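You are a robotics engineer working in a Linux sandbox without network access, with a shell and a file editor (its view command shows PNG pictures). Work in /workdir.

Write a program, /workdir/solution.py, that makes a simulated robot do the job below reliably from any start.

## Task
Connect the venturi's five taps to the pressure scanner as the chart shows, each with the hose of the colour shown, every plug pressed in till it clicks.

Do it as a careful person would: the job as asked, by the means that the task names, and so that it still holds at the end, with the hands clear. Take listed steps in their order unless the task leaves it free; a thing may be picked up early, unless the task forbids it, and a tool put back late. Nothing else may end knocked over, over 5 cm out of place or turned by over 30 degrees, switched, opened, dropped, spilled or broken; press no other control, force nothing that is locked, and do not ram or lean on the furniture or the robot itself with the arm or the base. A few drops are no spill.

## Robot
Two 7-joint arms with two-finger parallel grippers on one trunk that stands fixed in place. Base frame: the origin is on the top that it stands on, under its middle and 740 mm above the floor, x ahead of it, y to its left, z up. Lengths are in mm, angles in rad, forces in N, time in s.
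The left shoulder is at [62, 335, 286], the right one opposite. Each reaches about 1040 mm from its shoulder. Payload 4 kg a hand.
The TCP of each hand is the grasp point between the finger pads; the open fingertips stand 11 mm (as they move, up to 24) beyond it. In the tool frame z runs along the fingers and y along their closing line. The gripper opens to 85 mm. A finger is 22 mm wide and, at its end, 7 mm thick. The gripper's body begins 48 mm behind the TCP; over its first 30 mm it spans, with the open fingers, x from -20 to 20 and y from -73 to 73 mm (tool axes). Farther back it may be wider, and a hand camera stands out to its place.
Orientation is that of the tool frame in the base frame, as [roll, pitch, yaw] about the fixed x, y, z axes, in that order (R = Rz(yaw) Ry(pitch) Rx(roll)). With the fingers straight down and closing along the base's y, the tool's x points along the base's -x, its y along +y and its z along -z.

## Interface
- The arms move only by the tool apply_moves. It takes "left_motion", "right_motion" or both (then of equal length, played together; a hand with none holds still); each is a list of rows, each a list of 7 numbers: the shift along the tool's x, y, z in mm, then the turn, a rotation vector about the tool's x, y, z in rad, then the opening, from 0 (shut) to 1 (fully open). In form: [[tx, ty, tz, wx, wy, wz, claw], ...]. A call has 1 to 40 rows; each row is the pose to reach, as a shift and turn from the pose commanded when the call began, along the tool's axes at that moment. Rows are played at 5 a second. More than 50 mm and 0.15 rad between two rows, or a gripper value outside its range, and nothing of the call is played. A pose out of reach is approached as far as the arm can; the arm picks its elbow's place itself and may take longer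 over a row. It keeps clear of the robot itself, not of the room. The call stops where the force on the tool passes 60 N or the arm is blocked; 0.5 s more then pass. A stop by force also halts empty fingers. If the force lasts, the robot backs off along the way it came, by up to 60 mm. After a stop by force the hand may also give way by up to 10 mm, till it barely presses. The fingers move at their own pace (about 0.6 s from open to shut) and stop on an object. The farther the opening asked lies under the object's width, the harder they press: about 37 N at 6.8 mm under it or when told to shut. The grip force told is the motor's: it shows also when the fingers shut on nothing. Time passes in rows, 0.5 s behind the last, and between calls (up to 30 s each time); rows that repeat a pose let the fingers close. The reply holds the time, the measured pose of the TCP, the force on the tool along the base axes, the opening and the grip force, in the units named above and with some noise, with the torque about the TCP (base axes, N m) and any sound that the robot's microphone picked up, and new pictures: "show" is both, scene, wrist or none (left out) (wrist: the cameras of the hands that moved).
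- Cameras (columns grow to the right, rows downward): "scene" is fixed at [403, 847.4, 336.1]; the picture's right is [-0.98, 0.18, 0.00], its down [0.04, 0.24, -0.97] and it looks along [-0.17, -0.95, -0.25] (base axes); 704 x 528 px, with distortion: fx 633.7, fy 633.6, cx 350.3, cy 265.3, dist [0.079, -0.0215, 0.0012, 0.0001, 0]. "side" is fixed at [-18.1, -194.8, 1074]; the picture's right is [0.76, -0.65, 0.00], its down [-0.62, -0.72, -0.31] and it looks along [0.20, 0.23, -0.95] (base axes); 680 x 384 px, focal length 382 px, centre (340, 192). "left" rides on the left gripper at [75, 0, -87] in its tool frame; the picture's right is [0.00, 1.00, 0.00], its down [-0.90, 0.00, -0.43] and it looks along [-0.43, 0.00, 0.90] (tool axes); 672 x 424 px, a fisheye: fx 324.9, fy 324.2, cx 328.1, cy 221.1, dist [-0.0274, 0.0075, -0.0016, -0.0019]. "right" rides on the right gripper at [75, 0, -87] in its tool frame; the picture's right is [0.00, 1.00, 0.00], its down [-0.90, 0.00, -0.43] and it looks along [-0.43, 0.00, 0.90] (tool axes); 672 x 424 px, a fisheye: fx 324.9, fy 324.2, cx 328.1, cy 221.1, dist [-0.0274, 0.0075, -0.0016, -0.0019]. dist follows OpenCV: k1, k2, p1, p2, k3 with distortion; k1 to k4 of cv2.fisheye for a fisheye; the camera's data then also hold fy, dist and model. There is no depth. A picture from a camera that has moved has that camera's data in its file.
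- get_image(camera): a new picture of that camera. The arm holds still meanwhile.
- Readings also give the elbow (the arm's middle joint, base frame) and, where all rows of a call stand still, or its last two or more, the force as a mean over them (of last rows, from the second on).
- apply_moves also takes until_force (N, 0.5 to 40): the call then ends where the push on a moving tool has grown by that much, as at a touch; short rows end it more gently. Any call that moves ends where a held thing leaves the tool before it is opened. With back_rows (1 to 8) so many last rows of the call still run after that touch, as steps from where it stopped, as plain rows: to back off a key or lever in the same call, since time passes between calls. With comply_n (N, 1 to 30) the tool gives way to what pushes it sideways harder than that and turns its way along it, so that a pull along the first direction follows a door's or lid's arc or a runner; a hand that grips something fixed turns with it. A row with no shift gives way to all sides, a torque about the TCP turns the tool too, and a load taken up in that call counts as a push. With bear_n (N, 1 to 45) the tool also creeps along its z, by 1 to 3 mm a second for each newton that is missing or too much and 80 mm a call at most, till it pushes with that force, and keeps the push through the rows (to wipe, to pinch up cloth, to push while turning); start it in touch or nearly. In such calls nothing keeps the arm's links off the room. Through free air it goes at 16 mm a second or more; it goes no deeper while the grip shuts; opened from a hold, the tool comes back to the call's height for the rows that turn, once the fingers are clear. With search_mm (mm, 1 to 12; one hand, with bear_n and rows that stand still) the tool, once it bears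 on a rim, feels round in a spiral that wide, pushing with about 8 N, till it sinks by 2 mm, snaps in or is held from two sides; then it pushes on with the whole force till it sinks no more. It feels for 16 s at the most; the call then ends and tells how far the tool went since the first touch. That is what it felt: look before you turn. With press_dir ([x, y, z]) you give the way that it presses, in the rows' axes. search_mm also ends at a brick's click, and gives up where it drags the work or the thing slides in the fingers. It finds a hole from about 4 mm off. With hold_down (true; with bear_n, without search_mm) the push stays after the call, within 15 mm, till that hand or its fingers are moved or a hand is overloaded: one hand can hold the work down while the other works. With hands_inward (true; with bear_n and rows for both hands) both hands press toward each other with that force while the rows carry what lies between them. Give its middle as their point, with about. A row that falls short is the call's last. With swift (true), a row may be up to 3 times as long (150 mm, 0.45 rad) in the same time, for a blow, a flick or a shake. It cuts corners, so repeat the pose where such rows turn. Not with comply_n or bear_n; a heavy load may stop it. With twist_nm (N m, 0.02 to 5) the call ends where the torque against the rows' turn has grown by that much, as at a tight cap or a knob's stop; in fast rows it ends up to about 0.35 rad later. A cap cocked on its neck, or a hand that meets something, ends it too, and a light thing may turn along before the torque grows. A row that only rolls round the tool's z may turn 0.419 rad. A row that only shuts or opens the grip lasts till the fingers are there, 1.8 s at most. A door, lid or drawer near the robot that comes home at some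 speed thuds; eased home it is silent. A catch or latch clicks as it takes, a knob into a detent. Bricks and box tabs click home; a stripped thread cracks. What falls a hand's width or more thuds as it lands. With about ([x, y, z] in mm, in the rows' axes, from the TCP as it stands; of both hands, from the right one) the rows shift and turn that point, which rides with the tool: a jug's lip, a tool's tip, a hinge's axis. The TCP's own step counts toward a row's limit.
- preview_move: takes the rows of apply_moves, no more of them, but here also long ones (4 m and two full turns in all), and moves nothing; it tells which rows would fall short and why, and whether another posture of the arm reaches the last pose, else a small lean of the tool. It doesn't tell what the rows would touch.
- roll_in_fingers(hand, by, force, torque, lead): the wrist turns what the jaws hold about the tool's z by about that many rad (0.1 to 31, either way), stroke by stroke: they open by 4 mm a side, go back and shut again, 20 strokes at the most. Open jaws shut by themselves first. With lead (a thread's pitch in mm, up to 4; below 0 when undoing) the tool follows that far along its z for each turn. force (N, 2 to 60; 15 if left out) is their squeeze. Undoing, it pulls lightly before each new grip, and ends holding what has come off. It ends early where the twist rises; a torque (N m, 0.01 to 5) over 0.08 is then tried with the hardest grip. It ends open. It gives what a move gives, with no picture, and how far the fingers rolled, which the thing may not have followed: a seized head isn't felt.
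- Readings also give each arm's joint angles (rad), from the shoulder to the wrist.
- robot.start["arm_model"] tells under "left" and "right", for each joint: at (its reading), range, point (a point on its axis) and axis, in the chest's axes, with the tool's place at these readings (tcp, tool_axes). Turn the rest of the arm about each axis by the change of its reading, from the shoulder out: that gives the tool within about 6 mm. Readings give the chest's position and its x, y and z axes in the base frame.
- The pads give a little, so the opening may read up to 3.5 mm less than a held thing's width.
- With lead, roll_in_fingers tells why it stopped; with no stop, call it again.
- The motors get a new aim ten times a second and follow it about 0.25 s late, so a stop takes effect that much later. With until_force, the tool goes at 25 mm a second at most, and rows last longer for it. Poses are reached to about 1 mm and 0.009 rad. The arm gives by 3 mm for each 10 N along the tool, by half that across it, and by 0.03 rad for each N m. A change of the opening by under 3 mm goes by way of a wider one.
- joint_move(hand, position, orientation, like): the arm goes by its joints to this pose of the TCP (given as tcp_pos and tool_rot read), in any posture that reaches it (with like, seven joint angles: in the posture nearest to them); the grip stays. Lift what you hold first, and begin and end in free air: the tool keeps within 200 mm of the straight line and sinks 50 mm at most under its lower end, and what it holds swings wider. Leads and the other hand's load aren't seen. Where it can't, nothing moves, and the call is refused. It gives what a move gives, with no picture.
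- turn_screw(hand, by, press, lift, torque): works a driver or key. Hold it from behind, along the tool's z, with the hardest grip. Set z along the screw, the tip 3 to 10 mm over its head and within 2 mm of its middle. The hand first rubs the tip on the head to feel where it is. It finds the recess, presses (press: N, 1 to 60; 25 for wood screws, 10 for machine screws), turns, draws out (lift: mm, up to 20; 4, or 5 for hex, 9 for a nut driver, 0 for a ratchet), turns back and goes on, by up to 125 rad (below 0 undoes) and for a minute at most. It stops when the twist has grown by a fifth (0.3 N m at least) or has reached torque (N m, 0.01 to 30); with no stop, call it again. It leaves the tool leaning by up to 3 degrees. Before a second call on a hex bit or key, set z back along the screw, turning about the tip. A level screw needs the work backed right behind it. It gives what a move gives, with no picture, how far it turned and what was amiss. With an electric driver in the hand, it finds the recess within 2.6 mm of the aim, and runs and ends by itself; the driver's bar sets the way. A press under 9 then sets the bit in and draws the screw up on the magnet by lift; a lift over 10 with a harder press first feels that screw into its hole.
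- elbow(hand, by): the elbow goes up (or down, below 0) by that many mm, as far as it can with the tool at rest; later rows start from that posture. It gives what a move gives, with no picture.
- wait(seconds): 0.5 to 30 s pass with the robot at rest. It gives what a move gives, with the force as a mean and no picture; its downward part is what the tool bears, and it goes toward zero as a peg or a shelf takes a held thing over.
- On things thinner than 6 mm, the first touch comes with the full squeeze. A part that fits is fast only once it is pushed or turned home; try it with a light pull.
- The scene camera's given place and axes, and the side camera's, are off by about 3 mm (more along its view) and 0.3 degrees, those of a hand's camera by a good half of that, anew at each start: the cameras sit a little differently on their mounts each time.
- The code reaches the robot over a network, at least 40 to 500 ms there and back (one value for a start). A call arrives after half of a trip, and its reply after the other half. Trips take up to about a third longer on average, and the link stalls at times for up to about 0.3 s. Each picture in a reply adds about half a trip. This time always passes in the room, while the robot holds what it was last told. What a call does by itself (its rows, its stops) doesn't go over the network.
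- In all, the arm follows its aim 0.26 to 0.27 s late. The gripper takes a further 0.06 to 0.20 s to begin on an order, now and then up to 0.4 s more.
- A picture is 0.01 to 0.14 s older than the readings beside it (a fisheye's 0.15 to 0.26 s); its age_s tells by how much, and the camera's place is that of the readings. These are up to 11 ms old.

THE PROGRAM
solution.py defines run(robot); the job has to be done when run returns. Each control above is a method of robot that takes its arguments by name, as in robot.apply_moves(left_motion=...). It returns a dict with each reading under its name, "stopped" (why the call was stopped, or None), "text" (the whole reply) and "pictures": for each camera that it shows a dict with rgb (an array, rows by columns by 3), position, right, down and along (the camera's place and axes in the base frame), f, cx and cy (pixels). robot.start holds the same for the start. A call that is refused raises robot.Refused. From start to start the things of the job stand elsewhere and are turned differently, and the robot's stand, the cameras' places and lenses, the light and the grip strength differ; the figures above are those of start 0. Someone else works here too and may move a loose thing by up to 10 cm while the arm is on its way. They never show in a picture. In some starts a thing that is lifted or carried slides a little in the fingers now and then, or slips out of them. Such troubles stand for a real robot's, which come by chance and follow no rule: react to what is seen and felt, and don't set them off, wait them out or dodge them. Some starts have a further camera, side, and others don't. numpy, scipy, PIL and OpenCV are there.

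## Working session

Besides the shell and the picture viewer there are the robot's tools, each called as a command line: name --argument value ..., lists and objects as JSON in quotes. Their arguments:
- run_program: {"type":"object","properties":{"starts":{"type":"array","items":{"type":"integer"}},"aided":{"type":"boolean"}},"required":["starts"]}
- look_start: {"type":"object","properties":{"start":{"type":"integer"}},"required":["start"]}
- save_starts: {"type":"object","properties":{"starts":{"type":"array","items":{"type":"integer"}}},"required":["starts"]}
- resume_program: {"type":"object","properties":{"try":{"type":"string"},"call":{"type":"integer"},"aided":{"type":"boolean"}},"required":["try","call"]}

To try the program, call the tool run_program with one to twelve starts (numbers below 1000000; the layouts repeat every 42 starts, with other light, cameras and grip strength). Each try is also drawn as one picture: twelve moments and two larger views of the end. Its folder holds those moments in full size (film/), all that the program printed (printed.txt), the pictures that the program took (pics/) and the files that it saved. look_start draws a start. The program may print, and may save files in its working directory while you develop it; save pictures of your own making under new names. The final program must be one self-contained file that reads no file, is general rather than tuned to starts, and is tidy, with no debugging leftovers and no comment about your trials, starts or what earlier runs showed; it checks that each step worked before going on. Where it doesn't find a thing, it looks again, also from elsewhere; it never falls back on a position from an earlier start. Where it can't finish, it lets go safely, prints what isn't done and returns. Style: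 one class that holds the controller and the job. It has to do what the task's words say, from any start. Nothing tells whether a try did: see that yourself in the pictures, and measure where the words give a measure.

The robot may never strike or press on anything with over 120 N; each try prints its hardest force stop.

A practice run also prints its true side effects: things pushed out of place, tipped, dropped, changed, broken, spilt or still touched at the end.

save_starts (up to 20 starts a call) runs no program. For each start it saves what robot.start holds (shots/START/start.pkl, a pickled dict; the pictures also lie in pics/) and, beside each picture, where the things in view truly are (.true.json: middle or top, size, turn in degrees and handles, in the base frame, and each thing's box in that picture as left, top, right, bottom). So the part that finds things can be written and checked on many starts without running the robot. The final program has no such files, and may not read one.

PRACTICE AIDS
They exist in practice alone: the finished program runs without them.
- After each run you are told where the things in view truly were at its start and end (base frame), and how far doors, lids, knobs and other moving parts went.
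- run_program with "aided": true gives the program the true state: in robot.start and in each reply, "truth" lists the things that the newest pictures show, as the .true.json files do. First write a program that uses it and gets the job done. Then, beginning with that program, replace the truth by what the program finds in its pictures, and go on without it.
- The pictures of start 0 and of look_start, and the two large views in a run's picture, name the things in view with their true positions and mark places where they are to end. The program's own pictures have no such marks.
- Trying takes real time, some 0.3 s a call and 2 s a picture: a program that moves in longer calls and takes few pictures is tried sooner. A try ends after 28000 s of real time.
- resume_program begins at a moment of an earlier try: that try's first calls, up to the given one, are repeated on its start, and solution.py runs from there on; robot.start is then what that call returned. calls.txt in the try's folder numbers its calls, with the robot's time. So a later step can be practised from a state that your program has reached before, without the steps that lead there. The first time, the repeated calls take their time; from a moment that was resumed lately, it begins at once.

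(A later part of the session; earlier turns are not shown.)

```bash
cd /workdir && cat src/f_see.py
```

```text
# ---------------------------------------------------------------- finding plugs in pictures

# Half of a plug's outline. Columns: along the axis, aside, toward the camera (if the rear face shows, if the front
# face shows), rounding, outward aside, outward along, and whether the inside is brass.
HALF_OUTLINE = np.array(
    [(s, 7.75, 0.5, 0.5, 0, 1, 0, 0) for s in (-8, -3, 2, 6, 8, 9.5, 11)]
    + [(11.8, 4.3, 4.9, -4.9, 1.2, 0.1, 1, 0), (11.8, 5.7, 3.2, -3.2, 1.2, 0.25, 0.97, 0),
       (11.8, 6.5, 1.2, -1.2, 1.2, 0.75, 0.65, 0), (-10.8, 4.6, -2.7, 2.7, 2.2, 0.3, -0.95, 0),
       (-10.8, 4.9, -1, 1, 2.2, 0.8, -0.6, 0)]
    + [(13, a, 6.7, 2.6, 0, 0, 1 - 2 * brass, brass) for a in (0.6, 1.8) for brass in (0, 1)]
    + [(-13, a, 3.4, 5.9, 0, 0, 2 * brass - 1, brass) for a in (0.8, 2.2) for brass in (0, 1)]
    + [(s, 2.95, 0, 0, 0, 1, 0, 1) for s in (17.5, 19, 20.5, 22)]
    + [(22.9, 0.5, 0, 0, 2.4, 0.1, 1, 1), (22.8, 0.6, 0, 0, 2.4, 0.45, 0.9, 1), (22.6, 0.6, 0, 0, 2.4, 0.8, 0.6, 1),
       (-16.5, 3.6, 0, 0, 0, 1, 0, 1)])
OUTLINE = np.vstack([HALF_OUTLINE, HALF_OUTLINE * [1, -1, 1, 1, 1, -1, 1, 1]])
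BRASS = (0.75, 0.56, 0.18)
WHITE_BLOOM = 0.65  # pixels


def ramp(value, low, high):
    return np.clip((value - low) / (high - low), 0, 1).astype(np.float32)


def likeness_to(rgb, hue):
    """How much each pixel has this hue, from 0 to 1."""
    if np.ptp(hue) == 0:
        return ramp(saturation(rgb), 0.22, 0.1) * ramp(rgb[..., 1], 25, 60)
    chroma = (rgb - rgb.mean(-1, keepdims=True)) / (rgb.max(-1, keepdims=True) + 10)
    wanted = (hue - np.mean(hue)) / max(hue)
    return ramp((chroma @ unit(wanted) - 1.5 * length(across(chroma, unit(wanted)))) / length(wanted), 0.2, 0.65)


def tinted(view, colour, from_above=False):
    """The view with layers: red, green, blue, the likeness to the hose's colour and the likeness to brass.

    From above, white counts only where it is brighter than its surroundings. A white body seems larger by its bloom.
    """
    layers = np.dstack([view.rgb, likeness_to(view.rgb, HUES[colour]), likeness_to(view.rgb, BRASS)])
    if colour == "white" and from_above:
        blue = view.rgb[..., 2].clip(0, 255)
        layers[..., 3] *= ramp(blue / (cv2.medianBlur(blue.astype(np.uint8), 121) + 1.0), 1.06, 1.2)
    return Record(**vars(view), layers=layers, bloom=WHITE_BLOOM * (colour == "white") * (1 - OUTLINE[:, 7]))


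def outline(view, centres, axes):
    """Pixels on the outlines of plugs, and the steps in the picture that lead 1 mm outward from them."""
    centre, axis = centres[:, None], axes[:, None]
    sight = unit(view.place - centre)
    side = unit(np.cross(axis, sight))
    along, aside, from_rear, from_front, rounding, out_aside, out_along = OUTLINE.T[:7, :, None]
    toward = np.where(dot(sight, axis)[..., None] < 0, from_rear, from_front)
    outward = out_aside * side + out_along * unit(across(axis, sight))
    points = centre + along * axis + aside * side + toward * np.cross(side, axis) + rounding * outward
    pixels = project(view, points)
    return pixels, project(view, points + outward) - pixels


def edge_evidence(view, pixels, steps):
    """How much each outline pixel looks like the edge of the plug's body or of its brass, judged a step each way."""
    inner, outer = sample(view.layers, pixels - steps), sample(view.layers, pixels + steps)
    inside, outside = (np.where(OUTLINE[:, 7], x[..., 4], x[..., 3]) for x in (inner, outer))
    change = inner[..., :3] - outer[..., :3]
    contrast = (length(change) + 2 * np.ptp(change, axis=-1)) / (length(inner[..., :3] + outer[..., :3]) + 60)
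    return inside * (1 - 0.5 * outside) * contrast / (contrast + 0.08)


def hose_behind(view, centre, axis):
    """1 if the hose leaves a plug at its rear and not at its tip, -1 if it is the other way round."""
    aside = np.outer(np.arange(-6, 7), unit(np.cross(axis, view.place - centre)))
    rear, tip = (sample(view.layers, project(view, centre + s * axis + aside))[:, 3].max() for s in (-31, 31))
    return rear - tip


def refine_plug(view, plug, prior):
    """Moves a plug till its outline lies on the edges in the picture.

    The prior is a plug with basis (two directions across its axis, then the axis, as rows) and spread (in mm along
    these three, then in rad toward the first two).
    """
    def posed(x):
        tilts = turn(np.cross(prior.axis, x[:, 3:] @ prior.basis[:2]))
        return prior.centre + x[:, :3] @ prior.basis, apply(tilts, prior.axis)

    tilt = unit(across(plug.axis, prior.axis)) * np.radians(angle(plug.axis, prior.axis))
    x = np.r_[prior.basis @ (plug.centre - prior.centre), prior.basis[:2] @ tilt]
    shares = np.linspace(-1, 1, 25)[:, None]
    for reach in (3.0, 2.2, 1.5, 1.0, 0.7, 0.7):
        pixels, steps = outline(view, *posed(x + 1e-3 * np.eye(6, 5, -1)))
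        normals, scale = unit(steps[0]), length(steps[0]).mean()
        offsets = shares * max(reach * scale, 1.5)
        line = pixels[0] + offsets[..., None] * normals
        evidence = edge_evidence(view, line, normals * max(0.7 * scale, 1.5))
        change = sample(view.rgb, line + 0.8 * normals) - sample(view.rgb, line - 0.8 * normals)
        strength = (length(change) + 2 * np.ptp(change, axis=-1)) ** 2 * ndimage.maximum_filter1d(evidence, 7, 0)
        best = (strength ** 0.3 * evidence * (1 - 0.5 * shares ** 2)).argmax(0)
        peak = strength ** 2 * (np.abs(offsets - offsets[best, 0]) < 1.5) + 1e-9
        misses = (peak * offsets).sum(0) / peak.sum(0) - view.bloom
        rows = dot(pixels[1:] - pixels[0], normals).T / 1e-3
        step = np.zeros(5)
        for _ in range(4):
            trust = 3 * evidence.max(0) ** 2 / (1 + ((misses - rows @ step) / reach) ** 2)
            step = np.linalg.solve((rows.T * trust) @ rows + np.diag(prior.spread ** -2.0),
                                   rows.T @ (trust * misses) - x / prior.spread ** 2)
        x = x + step
    centre, axis = (part[0] for part in posed(x[None]))
    return Record(centre=centre, axis=axis, score=evidence[12].mean() + 0.1 * hose_behind(view, centre, axis))


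def prior_for(plug, across_first, spread):
    return Record(centre=plug.centre, axis=plug.axis, basis=frame(plug.axis, across_first).T, spread=np.array(spread))


def likely_plugs(view, centres, axes, count):
    """Of all centres, each with all axes, the few that look most like a plug and lie apart."""
    centres = centres[sample(cv2.blur(view.layers[..., 3], (5, 5)), project(view, centres)) > 0.45]
    if not len(centres):
        return []
    centres, axes = centres.repeat(len(axes), 0), np.tile(axes, (len(centres), 1))
    line = centres[:, None] + np.array([-8, 8, -17, 19, 22])[:, None] * axes[:, None]
    spine = sample(view.layers[..., 3:], project(view, line))
    keep = np.argsort(-spine[:, :2, 0].min(1) * (0.5 + spine[:, 2:, 1].sum(1)))[:6000]
    centres, axes = centres[keep], axes[keep]
    pixels, steps = outline(view, centres, axes)
    scores = edge_evidence(view, pixels, 2 * steps).mean(1)
    found = []
    while len(found) < count and scores.max() > 0:
        k = scores.argmax()
        found.append(Record(centre=centres[k], axis=axes[k]))
        scores[(length(centres - centres[k]) < 12) & (axes @ axes[k] > 0)] = 0
    return found


def best_plug(plugs, least=0.42):
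    return max((p for p in plugs if p.score > least), key=lambda p: p.score, default=None)


def lying_plugs(view, colour):
    """The hose's plugs that are seen lying on the bench."""
    view = tinted(view, colour, from_above=True)
    grid = level_grid(np.arange(-100, 720, 2.5), np.arange(-520, 520, 2.5), BODY_RADIUS).reshape(-1, 3)
    grid = grid[(sample(view.open, project(view, grid)) == 1) & (angle(view.place - grid, UP) < 45)]
    guesses = likely_plugs(view, grid, heading(np.arange(0, 360, 12.0)), 6)
    plugs = [refine_plug(view, g, prior_for(g, UP, [0.5, 5, 5, 0.02, 0.3])) for g in guesses]
    found = []
    while len(found) < 2 and best_plug(plugs):
        found.append(best_plug(plugs))
        plugs = [p for p in plugs if length(p.centre - found[-1].centre) > 15]
    return found


def tube_pieces(view, colour, plug):
    """Pieces of the tube, 10 mm apart, traced from a plug that lies on the bench; each is given like a plug."""
    likeness = tinted(view, colour, from_above=True).layers[..., 3]
    place, way, pieces = plug.centre - 22 * plug.axis, bearing(-plug.axis), []
    for _ in range(7):
        ways = way + np.arange(-35, 36, 5.0)
        ahead = place - (BODY_RADIUS - TUBE_RADIUS) * UP + np.arange(4, 21, 2)[:, None, None] * heading(ways)
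        scores = sample(likeness, project(view, ahead)).mean(0)
        if scores.max() < 0.3:
            break
        way = np.average(ways, weights=scores ** 8)
        pieces.append(Record(centre=place + 5 * heading(way), axis=-heading(way)))
        place = place + 10 * heading(way)
    return pieces[2:]


def vacancy(view, colour, socket):
    """Above zero as far as a socket looks empty, below zero as far as a plug of this colour seems to stand in it."""
    span = np.arange(-30, 31) * 0.5
    bore = socket_likeness(view, level_grid(socket[0] + span, socket[1] + span, socket[2]), 0.5)[27:34, 27:34].max()
    body = socket + level_grid([6, 11, 16, 21], [-5.5, 0, 5.5], 0) @ frame((view.place - socket) * [1, 1, 0], UP).T
    coloured = likeness_to(sample(view.rgb, project(view, body)), HUES[colour]).mean()
    return bore - (0.16 if colour == "white" else 0.08 + 0.2 * coloured)


def plug_near(view, colour, plug):
    """A closer fit of a plug that lies about where it was seen."""
    view = tinted(view, colour, from_above=True)
    span = np.arange(-16, 17, 2.0)
    centres = level_grid(span, span, 0).reshape(-1, 3) + plug.centre
    axes = apply(turn(np.outer(np.arange(-0.4, 0.41, 0.1), UP)), plug.axis)
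    return best_plug(refine_plug(view, g, prior_for(g, UP, [1, 5, 5, 0.03, 0.3]))
                     for g in likely_plugs(view, centres, axes, 1))


def hanging_plug(view, colour, guess, reach):
    """The plug that hangs from the other hand, within reach (mm) of the guess."""
    def can_hang(centres):
        below = view.tools[OTHER[view.hand]][0] - centres
        return (length(below) < 270) & (below[..., 2] > 70)

    view, eye = tinted(view, colour), view.place
    sight, distance = frame(guess.centre - eye, UP), length(guess.centre - eye)
    span = np.arange(-reach, reach + 1, 2.5)
    depths = np.exp(np.arange(-reach, reach + 1, 0.06 * distance) / distance)
    centres = eye + (depths[:, None, None, None] * level_grid(span, span, distance)).reshape(-1, 3) @ sight.T
    axes = unit(guess.axis + np.outer([-0.3, -0.15, 0, 0.15, 0.3], sight[:, 1]))
    guesses = likely_plugs(view, np.vstack([guess.centre, centres[can_hang(centres)]]), axes, 5)
    plugs = [refine_plug(view, g, prior_for(g, sight[:, 2], [30, 10, 10, 0.2, 0.3])) for g in guesses]
    return best_plug((p for p in plugs if can_hang(p.centre)), 0.42 if colour == "white" else 0.53)


def held_plug(view, colour, guess):
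    """The grip that a hand has on its plug, seen by its own camera."""
    view, pose = tinted(view, colour), view.tools[view.hand]
    expected, sideways = out_of_tool(guess, pose), pose[1][:, 1]
    span = np.arange(-15, 16, 1.5)
    centres = expected.centre + level_grid(span, span, 0).reshape(-1, 3) @ frame(sideways, expected.axis).T
    axes = apply(turn(np.outer(np.arange(-0.4, 0.41, 0.1), sideways)), expected.axis)
    prior = prior_for(expected, sideways, [0.7, 5, 8, 0.02, 0.3])
    plug = best_plug(refine_plug(view, g, prior) for g in [expected] + likely_plugs(view, centres, axes, 1))
    return plug and Record(**vars(into_tool(plug, pose)), score=plug.score)


def clutter(view, middle):
    """Points of the bench top round the middle on which something lies."""
    span = np.arange(-100, 101)
    grid = level_grid(middle[0] + span, middle[1] + span, middle[2])
    pixels = project(view, grid)
    rgb, seen = sample(view.rgb, pixels), sample(view.open, pixels) == 1
    bench = cv2.medianBlur(np.where(seen[..., None], rgb, np.median(rgb[seen], 0)).clip(1, 255).astype(np.uint8), 61)
    relative = cv2.GaussianBlur(rgb / bench, (0, 0), 1)
    return grid[seen & ((saturation(150 * relative) > 0.18) | (relative[..., 2] > 1.2))]


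def handholds(view, colour, plug):
    """Where the hose can be taken at a plug that lies on the bench: the plug itself, then pieces of the tube.

    Each comes with the opening with which the fingers fit between it and its neighbours, and with a cost.
    """
    neighbours, found = clutter(view, plug.centre - 40 * plug.axis), []
    for index, part in enumerate([plug] + tube_pieces(view, colour, plug)):
        local = (neighbours - part.centre) @ frame(UP, part.axis)
        beside = np.abs(local[(local[:, 0] > (-14 if index else -24)) & (local[:, 0] < 14), 1])
        free = beside[beside > (9.5 if index else 12.5)].min(initial=50.0)
        cost = 25 * shortfall(free - 8, 20) + 30 * shortfall(plug.score, 0.75) + (3 + 0.5 * index if index else 0)
        found.append(Record(centre=part.centre, axis=part.axis, plug=plug, index=index, cost=cost,
                            opening=np.clip(2 * (free - 11), 25, 30 if index else 40)))
    return found
```

```bash
cd /workdir && cat src/m_ctl.py src/n_plan.py
```

```text
# ---------------------------------------------------------------- the controller and the job

TRAVEL_FLOOR, HANGING_FLOOR = 160.0, 260.0
WRIST_BEND = 0.25  # a move by the joints must not end with the wrist straighter than this
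LOOKOUTS = (("right", 290, -170), ("right", 400, -110), ("right", 220, -60), ("right", 330, -320),
            ("left", 250, 130), ("left", 250, 330))


class HoseJob:
    def __init__(self, robot):
        self.robot = robot
        self.reading = robot.start
        chest, chest_axes = np.array(robot.start["chest position"]), np.array(robot.start["chest axes"])
        self.arms = {h: arm_from_model(robot.start["arm_model"][h], chest, chest_axes) for h in HANDS}
        self.claw = {h: 1.0 for h in HANDS}
        self.mount_error = {h: np.zeros(6) for h in HANDS}
        self.held = {h: None for h in HANDS}
        self.latched = 0
        self.random = np.random.default_rng(0)
        self.boxes = [chart_box(np.array([380.0, 200.0, 0.0]), 0.0, 400)]
        self.white = {h: np.ones(3) for h in HANDS}
        self.aim = {h: self.pose(h) for h in HANDS}
        self.sockets = {}
        self.done = []
        self.misses = []
        self.setbacks = 0
        self.rig_box = self.meeting = None

    # ------------------------------------------------ readings

    def call(self, name, **arguments):
        self.reading = getattr(self.robot, name)(**arguments)
        self.listen(self.reading)
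        return self.reading["stopped"]

    def listen(self, reply):
        """Counts the plugs that are latched: one snaps as it goes in and pops as it comes out."""
        for line in reply["text"].splitlines():
            if line.startswith("heard"):
                self.latched += line.count("snap") - line.count("pop")

    def pose(self, hand):
        return (np.array(self.reading[hand + "_tcp_pos"], float),
                Rotation.from_euler("xyz", self.reading[hand + "_tool_rot"]).as_matrix())

    def joints(self, hand):
        return np.array([self.reading[hand + "_joint angles"]], float)

    def width(self, hand):
        return float(np.clip(self.reading[hand + "_grip_width"], 0, 85))

    def look(self, hand):
        """A new picture of a hand's camera, with the camera's pose corrected for its mount."""
        reply = self.robot.get_image(camera=hand)
        self.listen(reply)
        return make_view(reply["pictures"][hand], hand, self.mount_error[hand], self.white[hand],
                         {h: (*self.pose(h), self.width(h)) for h in HANDS}, self.body(OTHER[hand]))

    # ------------------------------------------------ clearance

    def body(self, hand):
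        return np.vstack([arm_spheres(self.arms[hand], self.joints(hand), self.width(hand))[0],
                          self.arms[hand].column])

    def room_gaps(self, spheres):
        """Gaps from spheres to the bench's fixtures, the mast and the bounds of the work space."""
        centres = spheres[..., :3]
        nearest = (np.array([475.0, 760.0]) - np.abs(centres[..., :2] - [175.0, 0.0])).min(-1)
        for box in self.boxes:
            nearest = np.minimum(nearest, box_distance(centres, box))
        return np.minimum(nearest - spheres[..., 3], sphere_gaps(spheres, MAST))

    def clearance(self, hand, q, width, other=None):
        """For postures q, the least gap to the room and to the robot itself (other: the other arm's spheres)."""
        arm = self.arms[hand]
        spheres = arm_spheres(arm, q, width)
        other = self.arms[OTHER[hand]].column if other is None else other
        front, upper = spheres[:, :-20:2, None], spheres[:, None, -9:]
        own = (length(front[..., :3] - upper[..., :3]) - front[..., 3] - upper[..., 3]).min((1, 2))
        robot = np.minimum(sphere_gaps(spheres[:, :-9], arm.column).min(1), sphere_gaps(spheres, other).min(1))
        return np.minimum(self.room_gaps(spheres[:, 12:]).min(1), np.minimum(own, robot) - 15)

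    # ------------------------------------------------ motion

    def play(self, paths, **options):
        """One call of rows through lists of poses. Keeps track of the commanded poses; tells why it stopped."""
        motions = {}
        for hand, path in paths.items():
            place, axes = self.aim[hand]
            motions[hand + "_motion"] = [np.r_[(p - place) @ axes, turn_vector(axes.T @ r), self.claw[hand]].tolist()
                                         for p, r in path]
        stopped = self.call("apply_moves", **motions, **options)
        for hand, path in paths.items():
            short = "out of reach" in self.reading["text"] or length(path[-1][0] - self.pose(hand)[0]) > 10
            stopped = stopped or short and "fell short"
            self.aim[hand] = self.pose(hand) if stopped or "bear_n" in options else path[-1]
        return stopped

    def glide(self, goals, step=25.0, **options):
        """Moves one hand or both in straight lines to their goal poses; tells whether they got there."""
        count = max(max(length(p - self.aim[h][0]) / step, length(turn_vector(self.aim[h][1].T @ r)) / 0.09)
                    for h, (p, r) in goals.items())
        shares = np.r_[np.linspace(0, 1, int(count) + 2)[1:], 1]
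        paths = {h: [between(self.aim[h], goals[h], s) for s in shares] for h in goals}
        return not any(self.play({h: paths[h][i:i + 40] for h in paths}, **options) for i in range(0, len(shares), 40))

    def shift(self, hand, by, **options):
        place, axes = self.aim[hand]
        return self.glide({hand: (place + by, axes)}, **options)

    def grip(self, hand, width):
        self.claw[hand] = width / 85
        self.play({hand: [self.aim[hand]] * 3})

    def route(self, hand, goals, costs, floor):
        """A clear way through joint space to one of the goal postures: its corners and that goal's index."""
        arm, other, width = self.arms[hand], self.body(OTHER[hand]), self.width(hand)
        start, arches = self.joints(hand), [arch_spheres(*self.sockets[c]) for c in self.done]
        if self.held[OTHER[hand]]:
            other = np.vstack([other, hanging_spheres(*self.pose(OTHER[hand]), self.held[OTHER[hand]]) - [0, 0, 0, 25]])

        def slack(q):
            place, axes, points, _ = forward(arm, q)
            spheres = hand_spheres(place, axes, width)
            terms = [self.clearance(hand, q, width, other) - 20, (spheres[..., 2] - spheres[..., 3]).min(1) - floor,
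                     (box_distance(spheres[..., :3], self.boxes[0]) - spheres[..., 3]).min(1) - 70,
                     points[:, 3, 2] - 380, (70 if self.held[hand] else 100) - angle(axes[:, :, 2], -UP)]
            if self.held[hand]:
                hose = hanging_spheres(place, axes, self.held[hand])
                terms += [sphere_gaps(hose, np.vstack([other, arm.column, *arches])).min(1),
                          self.room_gaps(hose).min(1)]
            return np.stack(terms, 1)

        n = 120
        places = self.random.uniform([200, -330, floor + 60], [520, 330, max(floor + 200, 480)], (n, 3))
        tools = frame(self.random.normal(0, 0.45, (n, 3)) * [1, 1, 0] - UP, heading(self.random.uniform(0, 360, n)))
        stops = postures(arm, places + [0, 0.35 * arm.shoulder[1], 0], tools, (0,))[0]
        ends = np.vstack([start, goals[np.argsort(costs)[:3]]]).repeat(20, 0)
        places, tools = forward(arm, ends)[:2]
        shifted = follow(arm, ends, places + self.random.normal([40, 0, 20], 60, places.shape), tools)[0]
        stops = np.vstack([stops, shifted, self.random.normal(ends, 0.3)]).clip(arm.low + 0.1, arm.high - 0.1)
        nodes = np.vstack([start, goals, stops[(slack(stops).min(1) > 5) & (np.abs(stops[:, 5]) > WRIST_BEND)]])
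        allowed = np.minimum(slack(nodes) - 3, 0)
        weights = length((nodes[:, None] - nodes) * [1.3, 1.3, 1, 1, 0.7, 0.7, 0.5]) + 0.4
        weights += 0.5 * (nodes[:, None, 5] * nodes[:, 5] < 0)
        checked = set()
        for _ in range(1500):
            far, before = dijkstra(weights, indices=0, return_predecessors=True)
            way = [1 + int(np.argmin(far[1:1 + len(goals)] + costs))]
            if not np.isfinite(far[way[0]]):
                break
            while way[0]:
                way.insert(0, before[way[0]])
            for a, b in set(zip(way, way[1:])) - checked:
                line = np.linspace(nodes[a], nodes[b], int(weights[a, b] / 0.06))
                if (slack(line) < np.minimum(allowed[a], allowed[b])).any():
                    weights[a, b] = weights[b, a] = np.inf
                checked.add((a, b))
            if np.isfinite(weights[way[:-1], way[1:]]).all():
                return nodes[way], way[-1] - 1
        return None, None

    def travel(self, hand, goals, costs=None, floor=TRAVEL_FLOOR):
        """Takes the arm by its joints to the best of the goal postures, above the floor."""
        costs = np.zeros(len(goals)) if costs is None else np.array(costs, float)
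        if not len(goals):
            raise RuntimeError(f"out of the {hand} arm's reach")
        for stride in (1.0, 0.7, 1.3, 0.5) * 2:
            best = np.argsort(costs + 0.3 * length(goals - self.joints(hand)))[:40]
            corners, chosen = self.route(hand, goals[best], costs[best], floor)
            if corners is None:
                continue
            steps = np.vstack([np.linspace(a, b, int(np.abs(b - a).max() / stride) + 2)[1:]
                               for a, b in zip(corners, corners[1:])])
            straight = np.append(np.abs(steps[:-1, 5]) < WRIST_BEND, False)
            steps[straight, 5] = np.copysign(WRIST_BEND, steps[straight, 5])
            if all(self.swing(hand, q) for q in steps):
                return
            costs[best[chosen]] += 3
        raise RuntimeError(f"no clear way for the {hand} arm")

    def swing(self, hand, q):
        """One move by the joints to a posture; tells whether the robot accepted it."""
        place, axes = (part[0] for part in forward(self.arms[hand], q[None])[:2])
        try:
            stopped = self.call("joint_move", hand=hand, position=place.tolist(), like=q.tolist(),
                                orientation=Rotation.from_matrix(axes).as_euler("xyz").tolist())
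        except self.robot.Refused:
            return False
        self.aim[hand] = self.pose(hand) if stopped else (place, axes)
        if stopped:
            raise RuntimeError(f"the {hand} arm was stopped on its way")
        return True

    def view_from(self, hand, eye, target, top=None):
        """Takes a picture of the target from as near to eye as the arm can, the picture's top toward a heading."""
        n = 240
        offsets = self.random.normal(0, 1, (n, 3)) * [1, 1, 0.4] * np.linspace(0, 90, n)[:, None]
        tops = self.random.uniform(0, 360, n)
        q, owner = postures(self.arms[hand], *camera_poses(eye + offsets, target, heading(tops)), (-30, 0, 30))
        costs = length(offsets)[owner] / 25 + 4 * shortfall(joint_room(self.arms[hand], q), 0.4)
        if top is not None:
            costs += (angle(heading(tops[owner]), heading(top)) / 25) ** 2
        spheres = arm_spheres(self.arms[hand], q, self.width(hand))
        clear = ((self.clearance(hand, q, self.width(hand), self.body(OTHER[hand])) > 25)
                 & ((spheres[..., 2] - spheres[..., 3]).min(1) > TRAVEL_FLOOR))
        self.travel(hand, q[clear], costs[clear])
        self.call("wait", seconds=0.5)
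        return self.look(hand)

    def park(self, hand):
        """Takes an empty hand out of the other's way, to its own side."""
        arm = self.arms[hand]
        places = np.tile([330.0, 1.55 * arm.shoulder[1], 380.0], (12, 1))
        if length(self.pose(hand)[0] - places[0]) > 20:
            q, _ = postures(arm, places, frame(-UP, heading(np.arange(0, 360, 30.0))), (0,))
            self.travel(hand, q, 4 * shortfall(joint_room(arm, q), 0.4))

    # ------------------------------------------------ planning

    def strain(self, hand, q, width):
        """The cost of postures near a joint's end, a straight wrist or an obstacle; infinite where they won't do."""
        room, gap = joint_room(self.arms[hand], q), self.clearance(hand, q, width)
        cost = 4 * (shortfall(room, 0.45) + shortfall(gap, 25) + shortfall(np.abs(q[:, 5]), 2 * WRIST_BEND))
        return np.where((room < 0.08) | (gap < 2), np.inf, cost)

    def rehearse(self, hand, q, goal, steps, width=20.0):
        """Follows straight moves from postures q to goal poses: the postures (n, steps, 7) and each move's cost."""
        arm = self.arms[hand]
        start = forward(arm, q)[:2]
        trail, cost = [], np.zeros(len(q))
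        for share in np.linspace(0, 1, steps + 1)[1:]:
            before = q
            q = follow(arm, q, *between(start, goal, share - 0.5 / steps), rounds=1)[0]
            q, miss = follow(arm, q, *between(start, goal, share))
            smooth = (miss < 2) & (np.abs(q - before).max(1) < 0.8)
            cost = np.maximum(cost, np.where(smooth, self.strain(hand, q, width), np.inf))
            trail.append(q)
        return np.stack(trail, 1), cost

    def crowding(self, spheres, colour):
        """The cost of hands for coming near the plugs and the arch of a connected hose."""
        plugs = np.vstack([plug_spheres(seated_plug(s)) for s in self.sockets[colour]])
        return (8 * shortfall(sphere_gaps(spheres, plugs).min(-1), 10)
                + 2 * shortfall(sphere_gaps(spheres, arch_spheres(*self.sockets[colour])).min(-1), 15))

    def seatings(self, hand, socket, other, grip):
        """The ways in which a hand can bring a plug down into a socket while its hose leads to the other."""
        leans = np.arange(0, 360, 15.0)
        place, axes = holding_pose(socket + BODY_HALF * UP, -UP, heading(leans), grip)
        q, owner = postures(self.arms[hand], place, axes, (-35, 0, 35))
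        raised = place[owner] + (CARRY_HEIGHT - BODY_HALF - socket[2]) * UP, axes[owner]
        trail, cost = self.rehearse(hand, q, raised, 2)
        cost = np.maximum(cost, self.strain(hand, q, 30.0)) + snag_cost(leans[owner], socket, other)
        good = np.isfinite(cost)
        return Record(lean=leans[owner][good], raised=trail[good, -1], cost=cost[good],
                      spheres=arm_spheres(self.arms[hand], q[good], 30.0))

    def choose_order(self):
        """The order of the hoses that leaves the hands the most room beside those already connected."""
        table = {}
        for colour, ends in self.sockets.items():
            for pair in (ends, ends[::-1]):
                ways = [self.seatings(h, *p, planned_grip(PICK_SLANT, True)) for h, p in zip(HANDS, (pair, pair[::-1]))]
                keep = [cheapest_of_each(w.lean, w.cost) for w in ways]
                left, right = (w.spheres[k] for w, k in zip(ways, keep))
                if not len(left) or not len(right):
                    continue
                base = (ways[0].cost[keep[0], None] + ways[1].cost[keep[1]]
                        + 20 * shortfall([sphere_gaps(right, a).min(1) for a in left], 50))
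                extra = {c: self.crowding(left, c)[:, None] + self.crowding(right, c) for c in COLOURS if c != colour}
                for before in itertools.chain(*(itertools.combinations(extra, n) for n in range(5))):
                    key = colour, frozenset(before)
                    table[key] = min(table.get(key, 1e3), (base + sum(extra[c] for c in before)).min())
        return min(itertools.permutations(COLOURS),
                   key=lambda order: sum(table.get((c, frozenset(order[:i])), 1e3) ** 2 for i, c in enumerate(order)))

    def carries(self, hand, socket, other, grip, meeting):
        """The moves from each meeting pose to a socket, rehearsed backward."""
        ways = self.seatings(hand, socket, other, grip)
        cost = ways.cost + sum(self.crowding(ways.spheres, c) for c in self.done)
        best = cheapest_of_each(ways.lean + np.sign(ways.raised[:, 5]), cost)[:12]
        way, pose = (a.ravel() for a in np.meshgrid(best, np.arange(len(meeting[0]))))
        swing = (bearing(meeting[1][pose, :, 0]) - ways.lean[way] + 180) % 360 - 180
        way, pose, swing = (a[np.abs(swing) < 110] for a in (way, pose, swing))
        trail, moving = self.rehearse(hand, ways.raised[way], (meeting[0][pose], meeting[1][pose]), 6)
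        total = cost[way] + moving + (swing / 120) ** 2
        good = np.isfinite(total)
        return Record(pose=pose[good], lean=ways.lean[way][good], swing=swing[good], cost=total[good],
                      trail=np.concatenate([ways.raised[way, None], trail], 1)[good])

    def stays(self, hand, meeting):
        """Like carries, for a hand that only comes to the meeting poses."""
        q, pose = postures(self.arms[hand], *meeting, (0,))
        cost = self.strain(hand, q, 30.0)
        good = np.isfinite(cost)
        return Record(pose=pose[good], lean=np.zeros(good.sum()), swing=np.zeros(good.sum()), cost=cost[good],
                      trail=q[good, None].repeat(7, 1))

    def plan_meeting(self, colour, holder, hanging):
        """Where the free hand takes the plug that hangs like this from the other, and how both go on from there."""
        taker, grip = OTHER[holder], planned_grip(AIR_SLANT, False)
        spots = np.array([[x, y, CARRY_HEIGHT] for x, y in ((240, -110), (330, -140), (400, -90), (300, -40),
                                                            (220, 20), (340, 60), (280, 170))])
        spot, yaw = (a.ravel() for a in np.meshgrid(np.arange(len(spots)), np.arange(0, 360, 24.0)))
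        upright = frame(-UP, heading(yaw))
        poses = {holder: (spots[spot] - upright @ hanging.centre, upright),
                 taker: holding_pose(spots[spot], -UP, heading(yaw), grip)}
        over_rig = sum(box_distance(p * [1, 1, 0], self.rig_box) < 40 for p in (poses[holder][0], spots[spot]))
        dislike = 0.7 * over_rig + self.random.uniform(0, min(self.setbacks, 3), len(spot))
        plans = []
        for first, second in itertools.permutations(self.sockets[colour]):
            if grip_is_good(self.held[holder]):
                a = self.carries(holder, first, second, self.held[holder], poses[holder])
                b = self.carries(taker, second, first, grip, poses[taker])
            else:
                a, b = self.stays(holder, poses[holder]), self.stays(taker, poses[taker])
            backed = standoff((poses[taker][0][b.pose], poses[taker][1][b.pose]), 110)
            waiting, extra = self.rehearse(taker, b.trail[:, -1], backed, 2, 60.0)
            own = [a.cost + dislike[a.pose] + 0.15 * length(a.trail[:, -1] - self.joints(holder)),
                   b.cost + extra + 0.05 * length(waiting[:, -1] - self.joints(taker))]
            i, j = np.nonzero(spot[a.pose][:, None] == spot[b.pose])
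            chord = (poses[taker][0][b.pose[j]] - poses[holder][0][a.pose[i]]) * [1, 1, 0]
            facing = angle(chord, heading(yaw[b.pose[j]]))
            cost = own[0][i] + own[1][j] + np.where(facing < 100, ((facing - 45) / 45) ** 2, np.inf)
            cost += tilt_cost((upright @ hanging.axis)[a.pose[i]], yaw[b.pose[j]])
            if grip_is_good(self.held[holder]):
                veer = (bearing(chord) - bearing(second - first) + 180) % 360 - 180
                cost += (veer / 90) ** 2 + ((a.swing[i] + b.swing[j] - 2 * veer) / 100) ** 2
            for k in np.argsort(cost)[:500]:
                if not cost[k] < min([p.cost for p in plans], default=np.inf):
                    break
                mine = arm_spheres(self.arms[holder], a.trail[i[k], [0, 1, 2, 3, 4, 5, 6, 6]], 20.0)
                theirs = arm_spheres(self.arms[taker], np.vstack([b.trail[j[k]], waiting[j[k], -1]]), 40.0)
                gap = min(sphere_gaps(m, t).min() for m, t in zip(mine, theirs))
                if gap > 20:
                    plans.append(Record(cost=cost[k] + 10 * shortfall(gap, 70), socket={holder: first, taker: second},
                                        lean={holder: a.lean[i[k]], taker: b.lean[j[k]]}, yaw=yaw[b.pose[j[k]]],
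                                        start={holder: a.trail[i[k], -1:], taker: waiting[j[k], -1:]},
                                        spot=spots[spot[b.pose[j[k]]]]))
        return min(plans, key=lambda p: p.cost, default=None)

    def plan_carry(self, meeting):
        """The leans, near those of the meeting's plan, with which both hands can go from here to their sockets."""
        ways = {}
        for hand in HANDS:
            change = np.arange(-45, 46, 7.5)
            leans, socket = meeting.lean[hand] + change, meeting.socket[hand]
            place, axes = holding_pose(socket + BODY_HALF * UP, -UP, heading(leans), self.held[hand])
            raised = place + (CARRY_HEIGHT - BODY_HALF - socket[2]) * UP, axes
            over, carrying = self.rehearse(hand, self.joints(hand).repeat(len(leans), 0), raised, 6)
            down, seating = self.rehearse(hand, over[:, -1], (place, axes), 2, 30.0)
            spheres = np.stack([arm_spheres(self.arms[hand], q, 30.0) for q in np.hstack([over, down])])
            cost = (carrying + seating + (change / 40) ** 2 + snag_cost(leans, socket, meeting.socket[OTHER[hand]])
                    + sum(self.crowding(spheres[:, -1], c) for c in self.done))
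            ways[hand] = [Record(lean=leans[k], cost=cost[k], spheres=spheres[k]) for k in np.argsort(cost)[:6]]
        plans = []
        for left, right in itertools.product(*ways.values()):
            gap = min(sphere_gaps(a, b).min() for a, b in zip(left.spheres, right.spheres))
            if gap > 10 and np.isfinite(left.cost + right.cost):
                plans.append((left.cost + right.cost + 10 * shortfall(gap, 70), left.lean, right.lean))
        return dict(zip(HANDS, min(plans)[1:])) if plans else None

    def plan_pick(self, holds):
        """The best way for either hand to take the hose by one of these handholds."""
        plans = []
        for hold, hand in itertools.product(sorted(holds, key=lambda h: h.index), HANDS):
            if any(p.costs.min() < hold.cost for p in plans):
                continue
            lying = is_lying(hold)
            slants = (90, -90) if hold.index else (PICK_SLANT, 49, 66, 90, -90, -114) if lying else (PICK_SLANT, 49)
            ways = [(planned_grip(slant, lying), lean) for slant in slants
                    for lean in ([UP] if lying else heading(np.arange(0, 360, 30.0)))]
            place, axes = map(np.array, zip(*(holding_pose(hold.centre, hold.axis, lean, g) for g, lean in ways)))
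            q, way = postures(self.arms[hand], place, axes)
            if not len(q):
                continue
            trail, cost = self.rehearse(hand, q, (place[way] + 280 * UP, axes[way]), 4, hold.opening)
            spheres = arm_spheres(self.arms[hand], q, hold.opening)
            awkward = np.array([abs(angle(g.axis, UP) - PICK_SLANT) / 4 if grip_is_good(g) else 6 for g, _ in ways])
            cost += (self.strain(hand, q, hold.opening) + hold.cost + awkward[way] + 0.5 * (q[:, 5] < 0)
                     + 0.1 * length(q - self.joints(hand)) + sum(self.crowding(spheres, c) for c in self.done)
                     + 20 * shortfall(self.room_gaps(spheres[:, :12]).min(1) + 3, 5)
                     + np.where((spheres[:, 12:, 2] - spheres[:, 12:, 3]).min(1) < 5, np.inf, 0))
            for k in set(way[np.isfinite(cost)]):
                mine = (way == k) & np.isfinite(cost)
                plans.append(Record(hold=hold, hand=hand, grip=ways[k][0], lean=ways[k][1],
                                    above=trail[mine, 1], costs=cost[mine]))
        return min(plans, key=lambda p: p.costs.min(), default=None)
```

```bash
cd /workdir && cat devtail.py; cat res.py; cat seg.sh; cat br.sh; cat mocks.sh; cat ed.py
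```

```text
# ======== DEV
import pickle, sys, time, traceback
np.set_printoptions(precision=2, suppress=True, linewidth=200)
def true_plugs(truth, colour):
    hose = [t for t in truth if t['name'] == colour + ' pressure hose']
    out = []
    for t in truth:
        if t['name'] == colour + ' hose plug' and not any(length(p.raw - t['centre']) < 5 for p in out):
            c = np.array(t['centre'], float)
            if not hose: continue
            k = np.array(hose[0]['corners'], float); k = k[np.abs(length(k - c) - 26).argmin()]
            a = unit(c - k)
            out.append(Record(centre=c - 6 * a, axis=a, raw=c, d=length(k - c), tilt=t.get('tilt'), yaw=t.get('yaw')))
    return out
def nearest_true(views, colour, centre, reach):
    ps = [p for p in true_plugs(sum((v.truth for v in views), []), colour) if length(p.centre - centre) < reach]
    return min(ps, key=lambda p: length(p.centre - centre), default=None)
def fmt(x):
    if isinstance(x, Record): return '{' + ' '.join(f'{k}={fmt(v)}' for k, v in vars(x).items() if k not in ('rgb','open','given','tools','dist','focal','truth','above','start','depth','place','axes','cache','plug') and not (k=='centre' and hasattr(x,'rgb'))) + '}'
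    if isinstance(x, dict): return '{' + ' '.join(f'{k}:{fmt(v)}' for k, v in x.items()) + '}'
    if isinstance(x, (list, tuple)): return '[' + ' '.join(map(fmt, x)) + ']'
    if isinstance(x, (float, np.floating)): return f'{x:.2f}'
    return str(x).replace('\n', '')
def traced(name, f, method):
    def g(*a, **k):
        t = time.process_time()
        if method and name in ('pick', 'take_other_end', 'plug_in', 'press_in', 'withdraw', 'set_down', 'leave_plug', 'check_plugs', 'plugged_sockets', 'let_go'): print('>>', name, fmt(a[1:]))
        r = f(*a, **k)
        if r is not None or not method: print('  =', name, fmt(a[method:])[:260], '->', fmt(r)[:500], f'({time.process_time() - t:.1f}s)')
        if not method and SAVE:
            strip = lambda x: ('view', x.n) if hasattr(x, 'rgb') else [strip(y) for y in x] if isinstance(x, list) else x
            with open('vision.pkl', 'ab') as o: pickle.dump((name, [strip(x) for x in a], r), o)
        return r
    return g
for _n in ('lying_plugs', 'plug_near', 'hanging_plug', 'held_plug', 'read_chart', 'find_rows', 'adjust_rows'):
    if _n in globals(): globals()[_n] = traced(_n, globals()[_n], 0)
for _n in ('pick', 'take_other_end', 'plug_in', 'press_in', 'withdraw', 'set_down', 'leave_plug', 'check_plugs', 'plugged_sockets', 'let_go', 'plan_pick', 'plan_meeting', 'plan_carry', 'choose_order', 'height_of'):
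    if hasattr(HoseJob, _n): setattr(HoseJob, _n, traced(_n, getattr(HoseJob, _n), 1))
_call, _make_view = HoseJob.call, make_view
def call(self, name, **kw):
    if self.reading['clock'] - self.robot.start['clock'] > SIM_CAP or time.time() - T0 > REAL_CAP: raise SystemError('cap')
    try: r = _call(self, name, **kw)
    except self.robot.Refused as e:
        print('REFUSED', name, e, *([self.joints(kw['hand'])[0].tolist(), np.round(kw['like'], 3).tolist(), self.joints(OTHER[kw['hand']])[0].tolist(), kw['hand']] if 'like' in kw else [])); raise
    R = self.reading
    hs = [h for h in HANDS if h + '_motion' in kw or kw.get('hand') == h]
    extra = [l[:200] for l in R['text'].split('\n') if l and not l.startswith(('left_', 'right_', 'chest', 'clock', 'truth', 'left joints', 'right joints', 'stopped'))]
    self.count = getattr(self, 'count', 0) + 1
    print(f"#{self.count} {R['clock']:.0f}s", name[:5], *[f"{h[0]} {self.pose(h)[0].round(1)} F{np.round(R[h + '_force'])} w{R[h + '_grip_width']:.1f}" + (f" q{self.joints(h)[0]}" if name == 'joint_move' else '') for h in hs], {k: v for k, v in kw.items() if k in ('until_force', 'bear_n')} or '', 'STOP ' + r[:160] if r else '', extra or '')
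    if SAVE:
        with open('state.pkl', 'ab') as o: pickle.dump((self.count, {k: v for k, v in vars(self).items() if k not in ('robot', 'reading', 'arms', 'glide')}, {k: v for k, v in R.items() if k not in ('pictures', 'text')}), o)
    return r
HoseJob.call = call
T0 = time.time()
def look(self, hand):
    reply = self.robot.get_image(camera=hand)
    self.listen(reply)
    self.count = getattr(self, 'count', 0) + 1
    args = (reply["pictures"][hand], hand, self.mount_error[hand], self.white[hand], {h: (*self.pose(h), self.width(h)) for h in HANDS}, self.body(OTHER[hand]))
    v = make_view(*args); v.truth = reply.get('truth', []); v.n = self.count
    if SAVE: pickle.dump((args, v.truth), open(f'v{v.n:04d}.pkl', 'wb'))
    return v
HoseJob.look = look
SAVE = True
SIM_CAP, REAL_CAP = 1250, 3400
def run(robot):
    sys.stdout = open('log.txt', 'w', buffering=1)
    job = HoseJob(robot)
    try: job.run()
    except Exception: traceback.print_exc(file=sys.stdout)
    print('END', job.done, job.latched, job.reading['clock'], round(time.time() - T0))
# res.py RUNDIRNAME CALL 'code' : builds solution.py that restores the job's state and runs code (j = job)
import sys,pickle,base64,os,subprocess,textwrap
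d,n,code=sys.argv[1],int(sys.argv[2]),sys.argv[3]
subprocess.run(['./build.sh','dev'])
state={}
if os.path.exists(f'runs/{d}/state.pkl'):
    with open(f'runs/{d}/state.pkl','rb') as f:
        while 1:
            try: k,s,r=pickle.load(f)
            except EOFError: break
            if k<=n: state=s
            elif 'aim2' not in state: state['aim2']=s['aim']
    state['aim']=state.pop('aim2',state['aim'])
state['count']=n
open('solution.py','a').write(f'''
def run(robot):
    sys.stdout = open('log.txt', 'w', buffering=1)
    j = HoseJob(robot)
    vars(j).update(pickle.loads(__import__('base64').b64decode({base64.b64encode(pickle.dumps(state))!r})))
    try:
{textwrap.indent(code,' '*8)}
    except Exception: traceback.print_exc(file=sys.stdout)
    print('END', j.done, j.latched, j.reading['clock'], round(time.time() - T0))
''')
subprocess.run(['python3','-c','import solution'])
#!/bin/bash
# seg.sh run from to [width]
awk -v a=$2 -v b=$3 '/^#[0-9]+ /{n=substr($1,2)+0} n>=a&&n<=b' runs/$1/log.txt | sed -E 's/STOP stopped in row [0-9]+ \([a-z]+ hand\): the force on the tool changed[^[]*/TOUCH /; s/; the commanded pose is now the measured one//; s/^  = ([a-z_]+) .* -> / = \1 /; s/  +/ /g; s/\([0-9.]+s\)$//' | cut -c1-${4:-200}
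#!/bin/bash
# only the hoses with something unusual
for d in "$@"; do ./brief.sh $d | sed -E 's/press\([lr]\)#[0-9]+@[0-9]+s <snap>/P/g; s/leave\([lr]\)#[0-9]+@[0-9]+s//g; s/withdraw\(\)#[0-9]+@[0-9]+s//g; s/  +/ /g; s/Setback: //g; s/!!All five.*//' | awk 'NR==1||/!!|REFUSED|<pop|<thud|\[#|search.*search|let.*let/'; done
#!/bin/bash
cd /workdir; for i in "$@"; do mkdir -p tmp/m$i; done
echo "$@" | tr ' ' '\n' | OMP_NUM_THREADS=1 xargs -P2 -I{} sh -c 'timeout 500 python3 t5.py {} > tmp/m{}/log.txt 2>&1'
for i in "$@"; do ./brief.sh tmp/m$i | sed -E 's/press\([lr]\)#[0-9]+@[0-9]+s//g; s/<snap>//g; s/leave\([lr]\)#[0-9]+@[0-9]+s//g; s/withdraw\(\)#[0-9]+@[0-9]+s//g; s/  +/ /g'; done
def sub(f,a,b,n=1):
    f=f if '/' in f or f=='devtail.py' else 'src/'+f
    s=open(f).read()
    assert s.count(a)==n,(f,a,s.count(a))
    open(f,'w').write(s.replace(a,b))
```

```bash
cd /workdir && ./seg.sh 018_start7 240 262 220; ls runs | tail -15
```

```text
#240 539s joint l [380.3 -13.4 165.2] F[-0. -1. 0.] w85.0 q[ 1.29 0.53 -0.03 2.12 -1.8 -0.85 0.67] 
 = plug_near {centre=[398.3 -12.54 7.09] axis=[ 1. 0.04 -0.01] score=0.79} 
#242 541s apply l [380.9 -13.7 84.8] F[-0. -0. -0.] w85.0 
 = plug_near {centre=[398.88 -12.49 6.55] axis=[1. 0.04 0. ] score=0.83} 
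#244 543s apply l [381.3 -13.9 49.6] F[ 0. -0. 0.] w25.1 
#245 545s apply l [380.8 -12.8 24.3] F[ 0. -0. 0.] w25.1 {'until_force': 8} 
#246 547s apply l [380.8 -12.9 24.5] F[-0. -0. 1.] w16.2 
 = held_plug {centre=[-1.32 -0.65 25.61] axis=[ 0.68 -0.01 0.73] score=0.90} 
#248 552s apply l [381.7 -12.7 304.3] F[ 1. -0. -0.] w16.2 
>> take_other_end [green left]
 = held_plug {centre=[-1.54 -0.6 25.95] axis=[ 0.69 -0.01 0.73] score=0.88} 
 = plan_meeting {cost=1.67 socket={left:[325.38 319.67 48.09] right:[205.06 209.96 49.88]} lean={left:75.00 right:195.00} yaw=168.00 spot=[400. -90. 180.]} 
#250 557s joint l [ 376.7 -291.6 412.7] F[ 0. 1. -0.] w16.2 q[ 1.03 0.36 -0.25 1.68 -1.46 -0.36 0.42] 
REFUSED joint_move it found no way there; nothing moved [1.031, 0.361, -0.253, 1.684, -1.463, -0.358, 0.419] [0.797, 0.462, -0.457, 1.441, -0.821, 0.312, -0.331] [-0.297, 0.019, 0.309, 1.606, -0.007, 1.518, 0.604] left
REFUSED joint_move it found no way there; nothing moved [1.031, 0.361, -0.253, 1.684, -1.463, -0.358, 0.419] [0.864, 0.435, -0.392, 1.502, -0.982, 0.25, -0.145] [-0.297, 0.019, 0.309, 1.606, -0.007, 1.518, 0.604] left
REFUSED joint_move it found no way there; nothing moved [1.031, 0.361, -0.253, 1.684, -1.463, -0.358, 0.419] [0.697, 0.51, -0.53, 1.32, -0.501, 0.662, -0.709] [-0.297, 0.019, 0.309, 1.606, -0.007, 1.518, 0.604] left
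REFUSED joint_move it found no way there; nothing moved [1.031, 0.361, -0.253, 1.684, -1.463, -0.358, 0.419] [0.898, 0.421, -0.364, 1.538, -1.078, 0.25, -0.032] [-0.297, 0.019, 0.309, 1.606, -0.007, 1.518, 0.604] left
REFUSED joint_move it found no way there; nothing moved [1.031, 0.361, -0.253, 1.684, -1.463, -0.358, 0.419] [0.809, 0.46, -0.438, 1.441, -0.821, 0.322, -0.333] [-0.297, 0.019, 0.309, 1.606, -0.007, 1.518, 0.604] left
REFUSED joint_move it found no way there; nothing moved [1.031, 0.361, -0.253, 1.684, -1.463, -0.358, 0.419] [0.864, 0.435, -0.392, 1.502, -0.982, 0.25, -0.145] [-0.297, 0.019, 0.309, 1.606, -0.007, 1.518, 0.604] left
REFUSED joint_move it found no way there; nothing moved [1.031, 0.361, -0.253, 1.684, -1.463, -0.358, 0.419] [0.697, 0.51, -0.53, 1.32, -0.501, 0.662, -0.709] [-0.297, 0.019, 0.309, 1.606, -0.007, 1.518, 0.604] left
REFUSED joint_move it found no way there; nothing moved [1.031, 0.361, -0.253, 1.684, -1.463, -0.358, 0.419] [0.898, 0.421, -0.364, 1.538, -1.078, 0.25, -0.032] [-0.297, 0.019, 0.309, 1.606, -0.007, 1.518, 0.604] left
Setback: no clear way for the left arm
>> withdraw []
>> take_other_end [green left]
 = held_plug {centre=[-1.26 -0.5 25.65] axis=[ 0.69 -0.02 0.73] score=0.83} 
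 = plan_meeting {cost=1.58 socket={left:[325.38 319.67 48.09] right:[205.06 209.96 49.88]} lean={left:75.00 right:195.00} yaw=168.00 spot=[400. -90. 180.]} 
REFUSED joint_move it found no way there; nothing moved [1.031, 0.361, -0.253, 1.684, -1.463, -0.358, 0.419] [0.809, 0.46, -0.438, 1.441, -0.821, 0.322, -0.333] [-0.297, 0.019, 0.309, 1.606, -0.007, 1.518, 0.604] left
REFUSED joint_move it found no way there; nothing moved [1.031, 0.361, -0.253, 1.684, -1.463, -0.358, 0.419] [0.864, 0.436, -0.392, 1.502, -0.982, 0.25, -0.145] [-0.297, 0.019, 0.309, 1.606, -0.007, 1.518, 0.604] left
REFUSED joint_move it found no way there; nothing moved [1.031, 0.361, -0.253, 1.684, -1.463, -0.358, 0.419] [0.697, 0.51, -0.53, 1.32, -0.501, 0.662, -0.709] [-0.297, 0.019, 0.309, 1.606, -0.007, 1.518, 0.604] left
REFUSED joint_move it found no way there; nothing moved [1.031, 0.361, -0.253, 1.684, -1.463, -0.358, 0.419] [0.898, 0.421, -0.364, 1.538, -1.078, 0.25, -0.032] [-0.297, 0.019, 0.309, 1.606, -0.007, 1.518, 0.604] left
REFUSED joint_move it found no way there; nothing moved [1.031, 0.361, -0.253, 1.684, -1.463, -0.358, 0.419] [0.809, 0.46, -0.438, 1.441, -0.821, 0.322, -0.333] [-0.297, 0.019, 0.309, 1.606, -0.007, 1.518, 0.604] left
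REFUSED joint_move it found no way there; nothing moved [1.031, 0.361, -0.253, 1.684, -1.463, -0.358, 0.419] [0.864, 0.436, -0.392, 1.502, -0.982, 0.25, -0.145] [-0.297, 0.019, 0.309, 1.606, -0.007, 1.518, 0.604] left
REFUSED joint_move it found no way there; nothing moved [1.031, 0.361, -0.253, 1.684, -1.463, -0.358, 0.419] [0.697, 0.51, -0.53, 1.32, -0.501, 0.662, -0.709] [-0.297, 0.019, 0.309, 1.606, -0.007, 1.518, 0.604] left
REFUSED joint_move it found no way there; nothing moved [1.031, 0.361, -0.253, 1.684, -1.463, -0.358, 0.419] [0.898, 0.421, -0.364, 1.538, -1.078, 0.25, -0.032] [-0.297, 0.019, 0.309, 1.606, -0.007, 1.518, 0.604] left
Setback: no clear way for the left arm
>> withdraw []
>> set_down [left]
REFUSED joint_move it found no way there; nothing moved [1.031, 0.361, -0.253, 1.684, -1.463, -0.358, 0.419] [0.981, 0.485, -0.13, 1.351, -0.729, 0.578, 0.527] [-0.297, 0.019, 0.309, 1.606, -0.007, 1.518, 0.604] left
REFUSED joint_move it found no way there; nothing moved [1.031, 0.361, -0.253, 1.684, -1.463, -0.358, 0.419] [1.044, 0.459, -0.171, 1.401, -0.974, 0.313, 0.182] [-0.297, 0.019, 0.309, 1.606, -0.007, 1.518, 0.604] left
REFUSED joint_move it found no way there; nothing moved [1.031, 0.361, -0.253, 1.684, -1.463, -0.358, 0.419] [0.985, 0.501, -0.128, 1.232, -0.73, 0.682, 0.001] [-0.297, 0.019, 0.309, 1.606, -0.007, 1.518, 0.604] left
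#252 568s joint l [ 273.3 -370.6 439. ] F[-0. 0. -1.] w16.2 q[ 1. 0.41 -0.22 1.52 -1.18 0.25 0.43] 
#253 569s joint l [ 297.7 -376.6 445.9] F[ 0. -0. -1.] w16.2 q[ 1.01 0.46 -0.11 1.36 -0.93 0.47 0.45] 
#254 571s joint l [ 298.5 -331.5 400.4] F[-0. 1. 1.] w16.2 q[ 0.94 0.52 -0.13 1.19 -0.56 0.85 0.39] 
#255 574s joint l [ 341.8 -236.4 356. ] F[-0. 0. 1.] w16.2 q[ 0.94 0.56 -0.04 1.02 -0.3 1.27 0.41] 
#256 576s joint l [ 400.3 -108.1 352.3] F[ 0. 0. -1.] w16.2 q[ 0.9 0.61 -0.02 0.85 0.01 1.67 0.4 ] 
#257 577s joint l [ 379.9 -180.3 330.2] F[1. 0. 1.] w16.2 q[ 1. 0.77 -0.02 0.64 0.01 1.73 0.3 ] 
#258 590s apply l [ 320.5 -179.8 43. ] F[1. 1. 5.] w16.2 {'until_force': 6} 
#259 592s apply l [ 320.5 -179.8 43.1] F[-0. 0. 0.] w40.4 
>> withdraw []
#260 595s apply l [ 319.6 -179.4 249.9] F[1. 0. 0.] w40.4 
#261 596s apply l [ 319.6 -179.4 249.6] F[-1. -0. 1.] w85.3 
>> pick [green]
#262 598s joint l [ 426.7 -169.9 360. ] F[ 1. 0. -0.] w85.3 q[ 0.97 0.56 -0.01 0.96 0.09 1.35 0.51] 
017_start23
017_start24
017_start25
018_start1
018_start26
018_start27
018_start42
018_start44
018_start54
018_start57
018_start65
018_start66
018_start7
018_start8
018_start9
```

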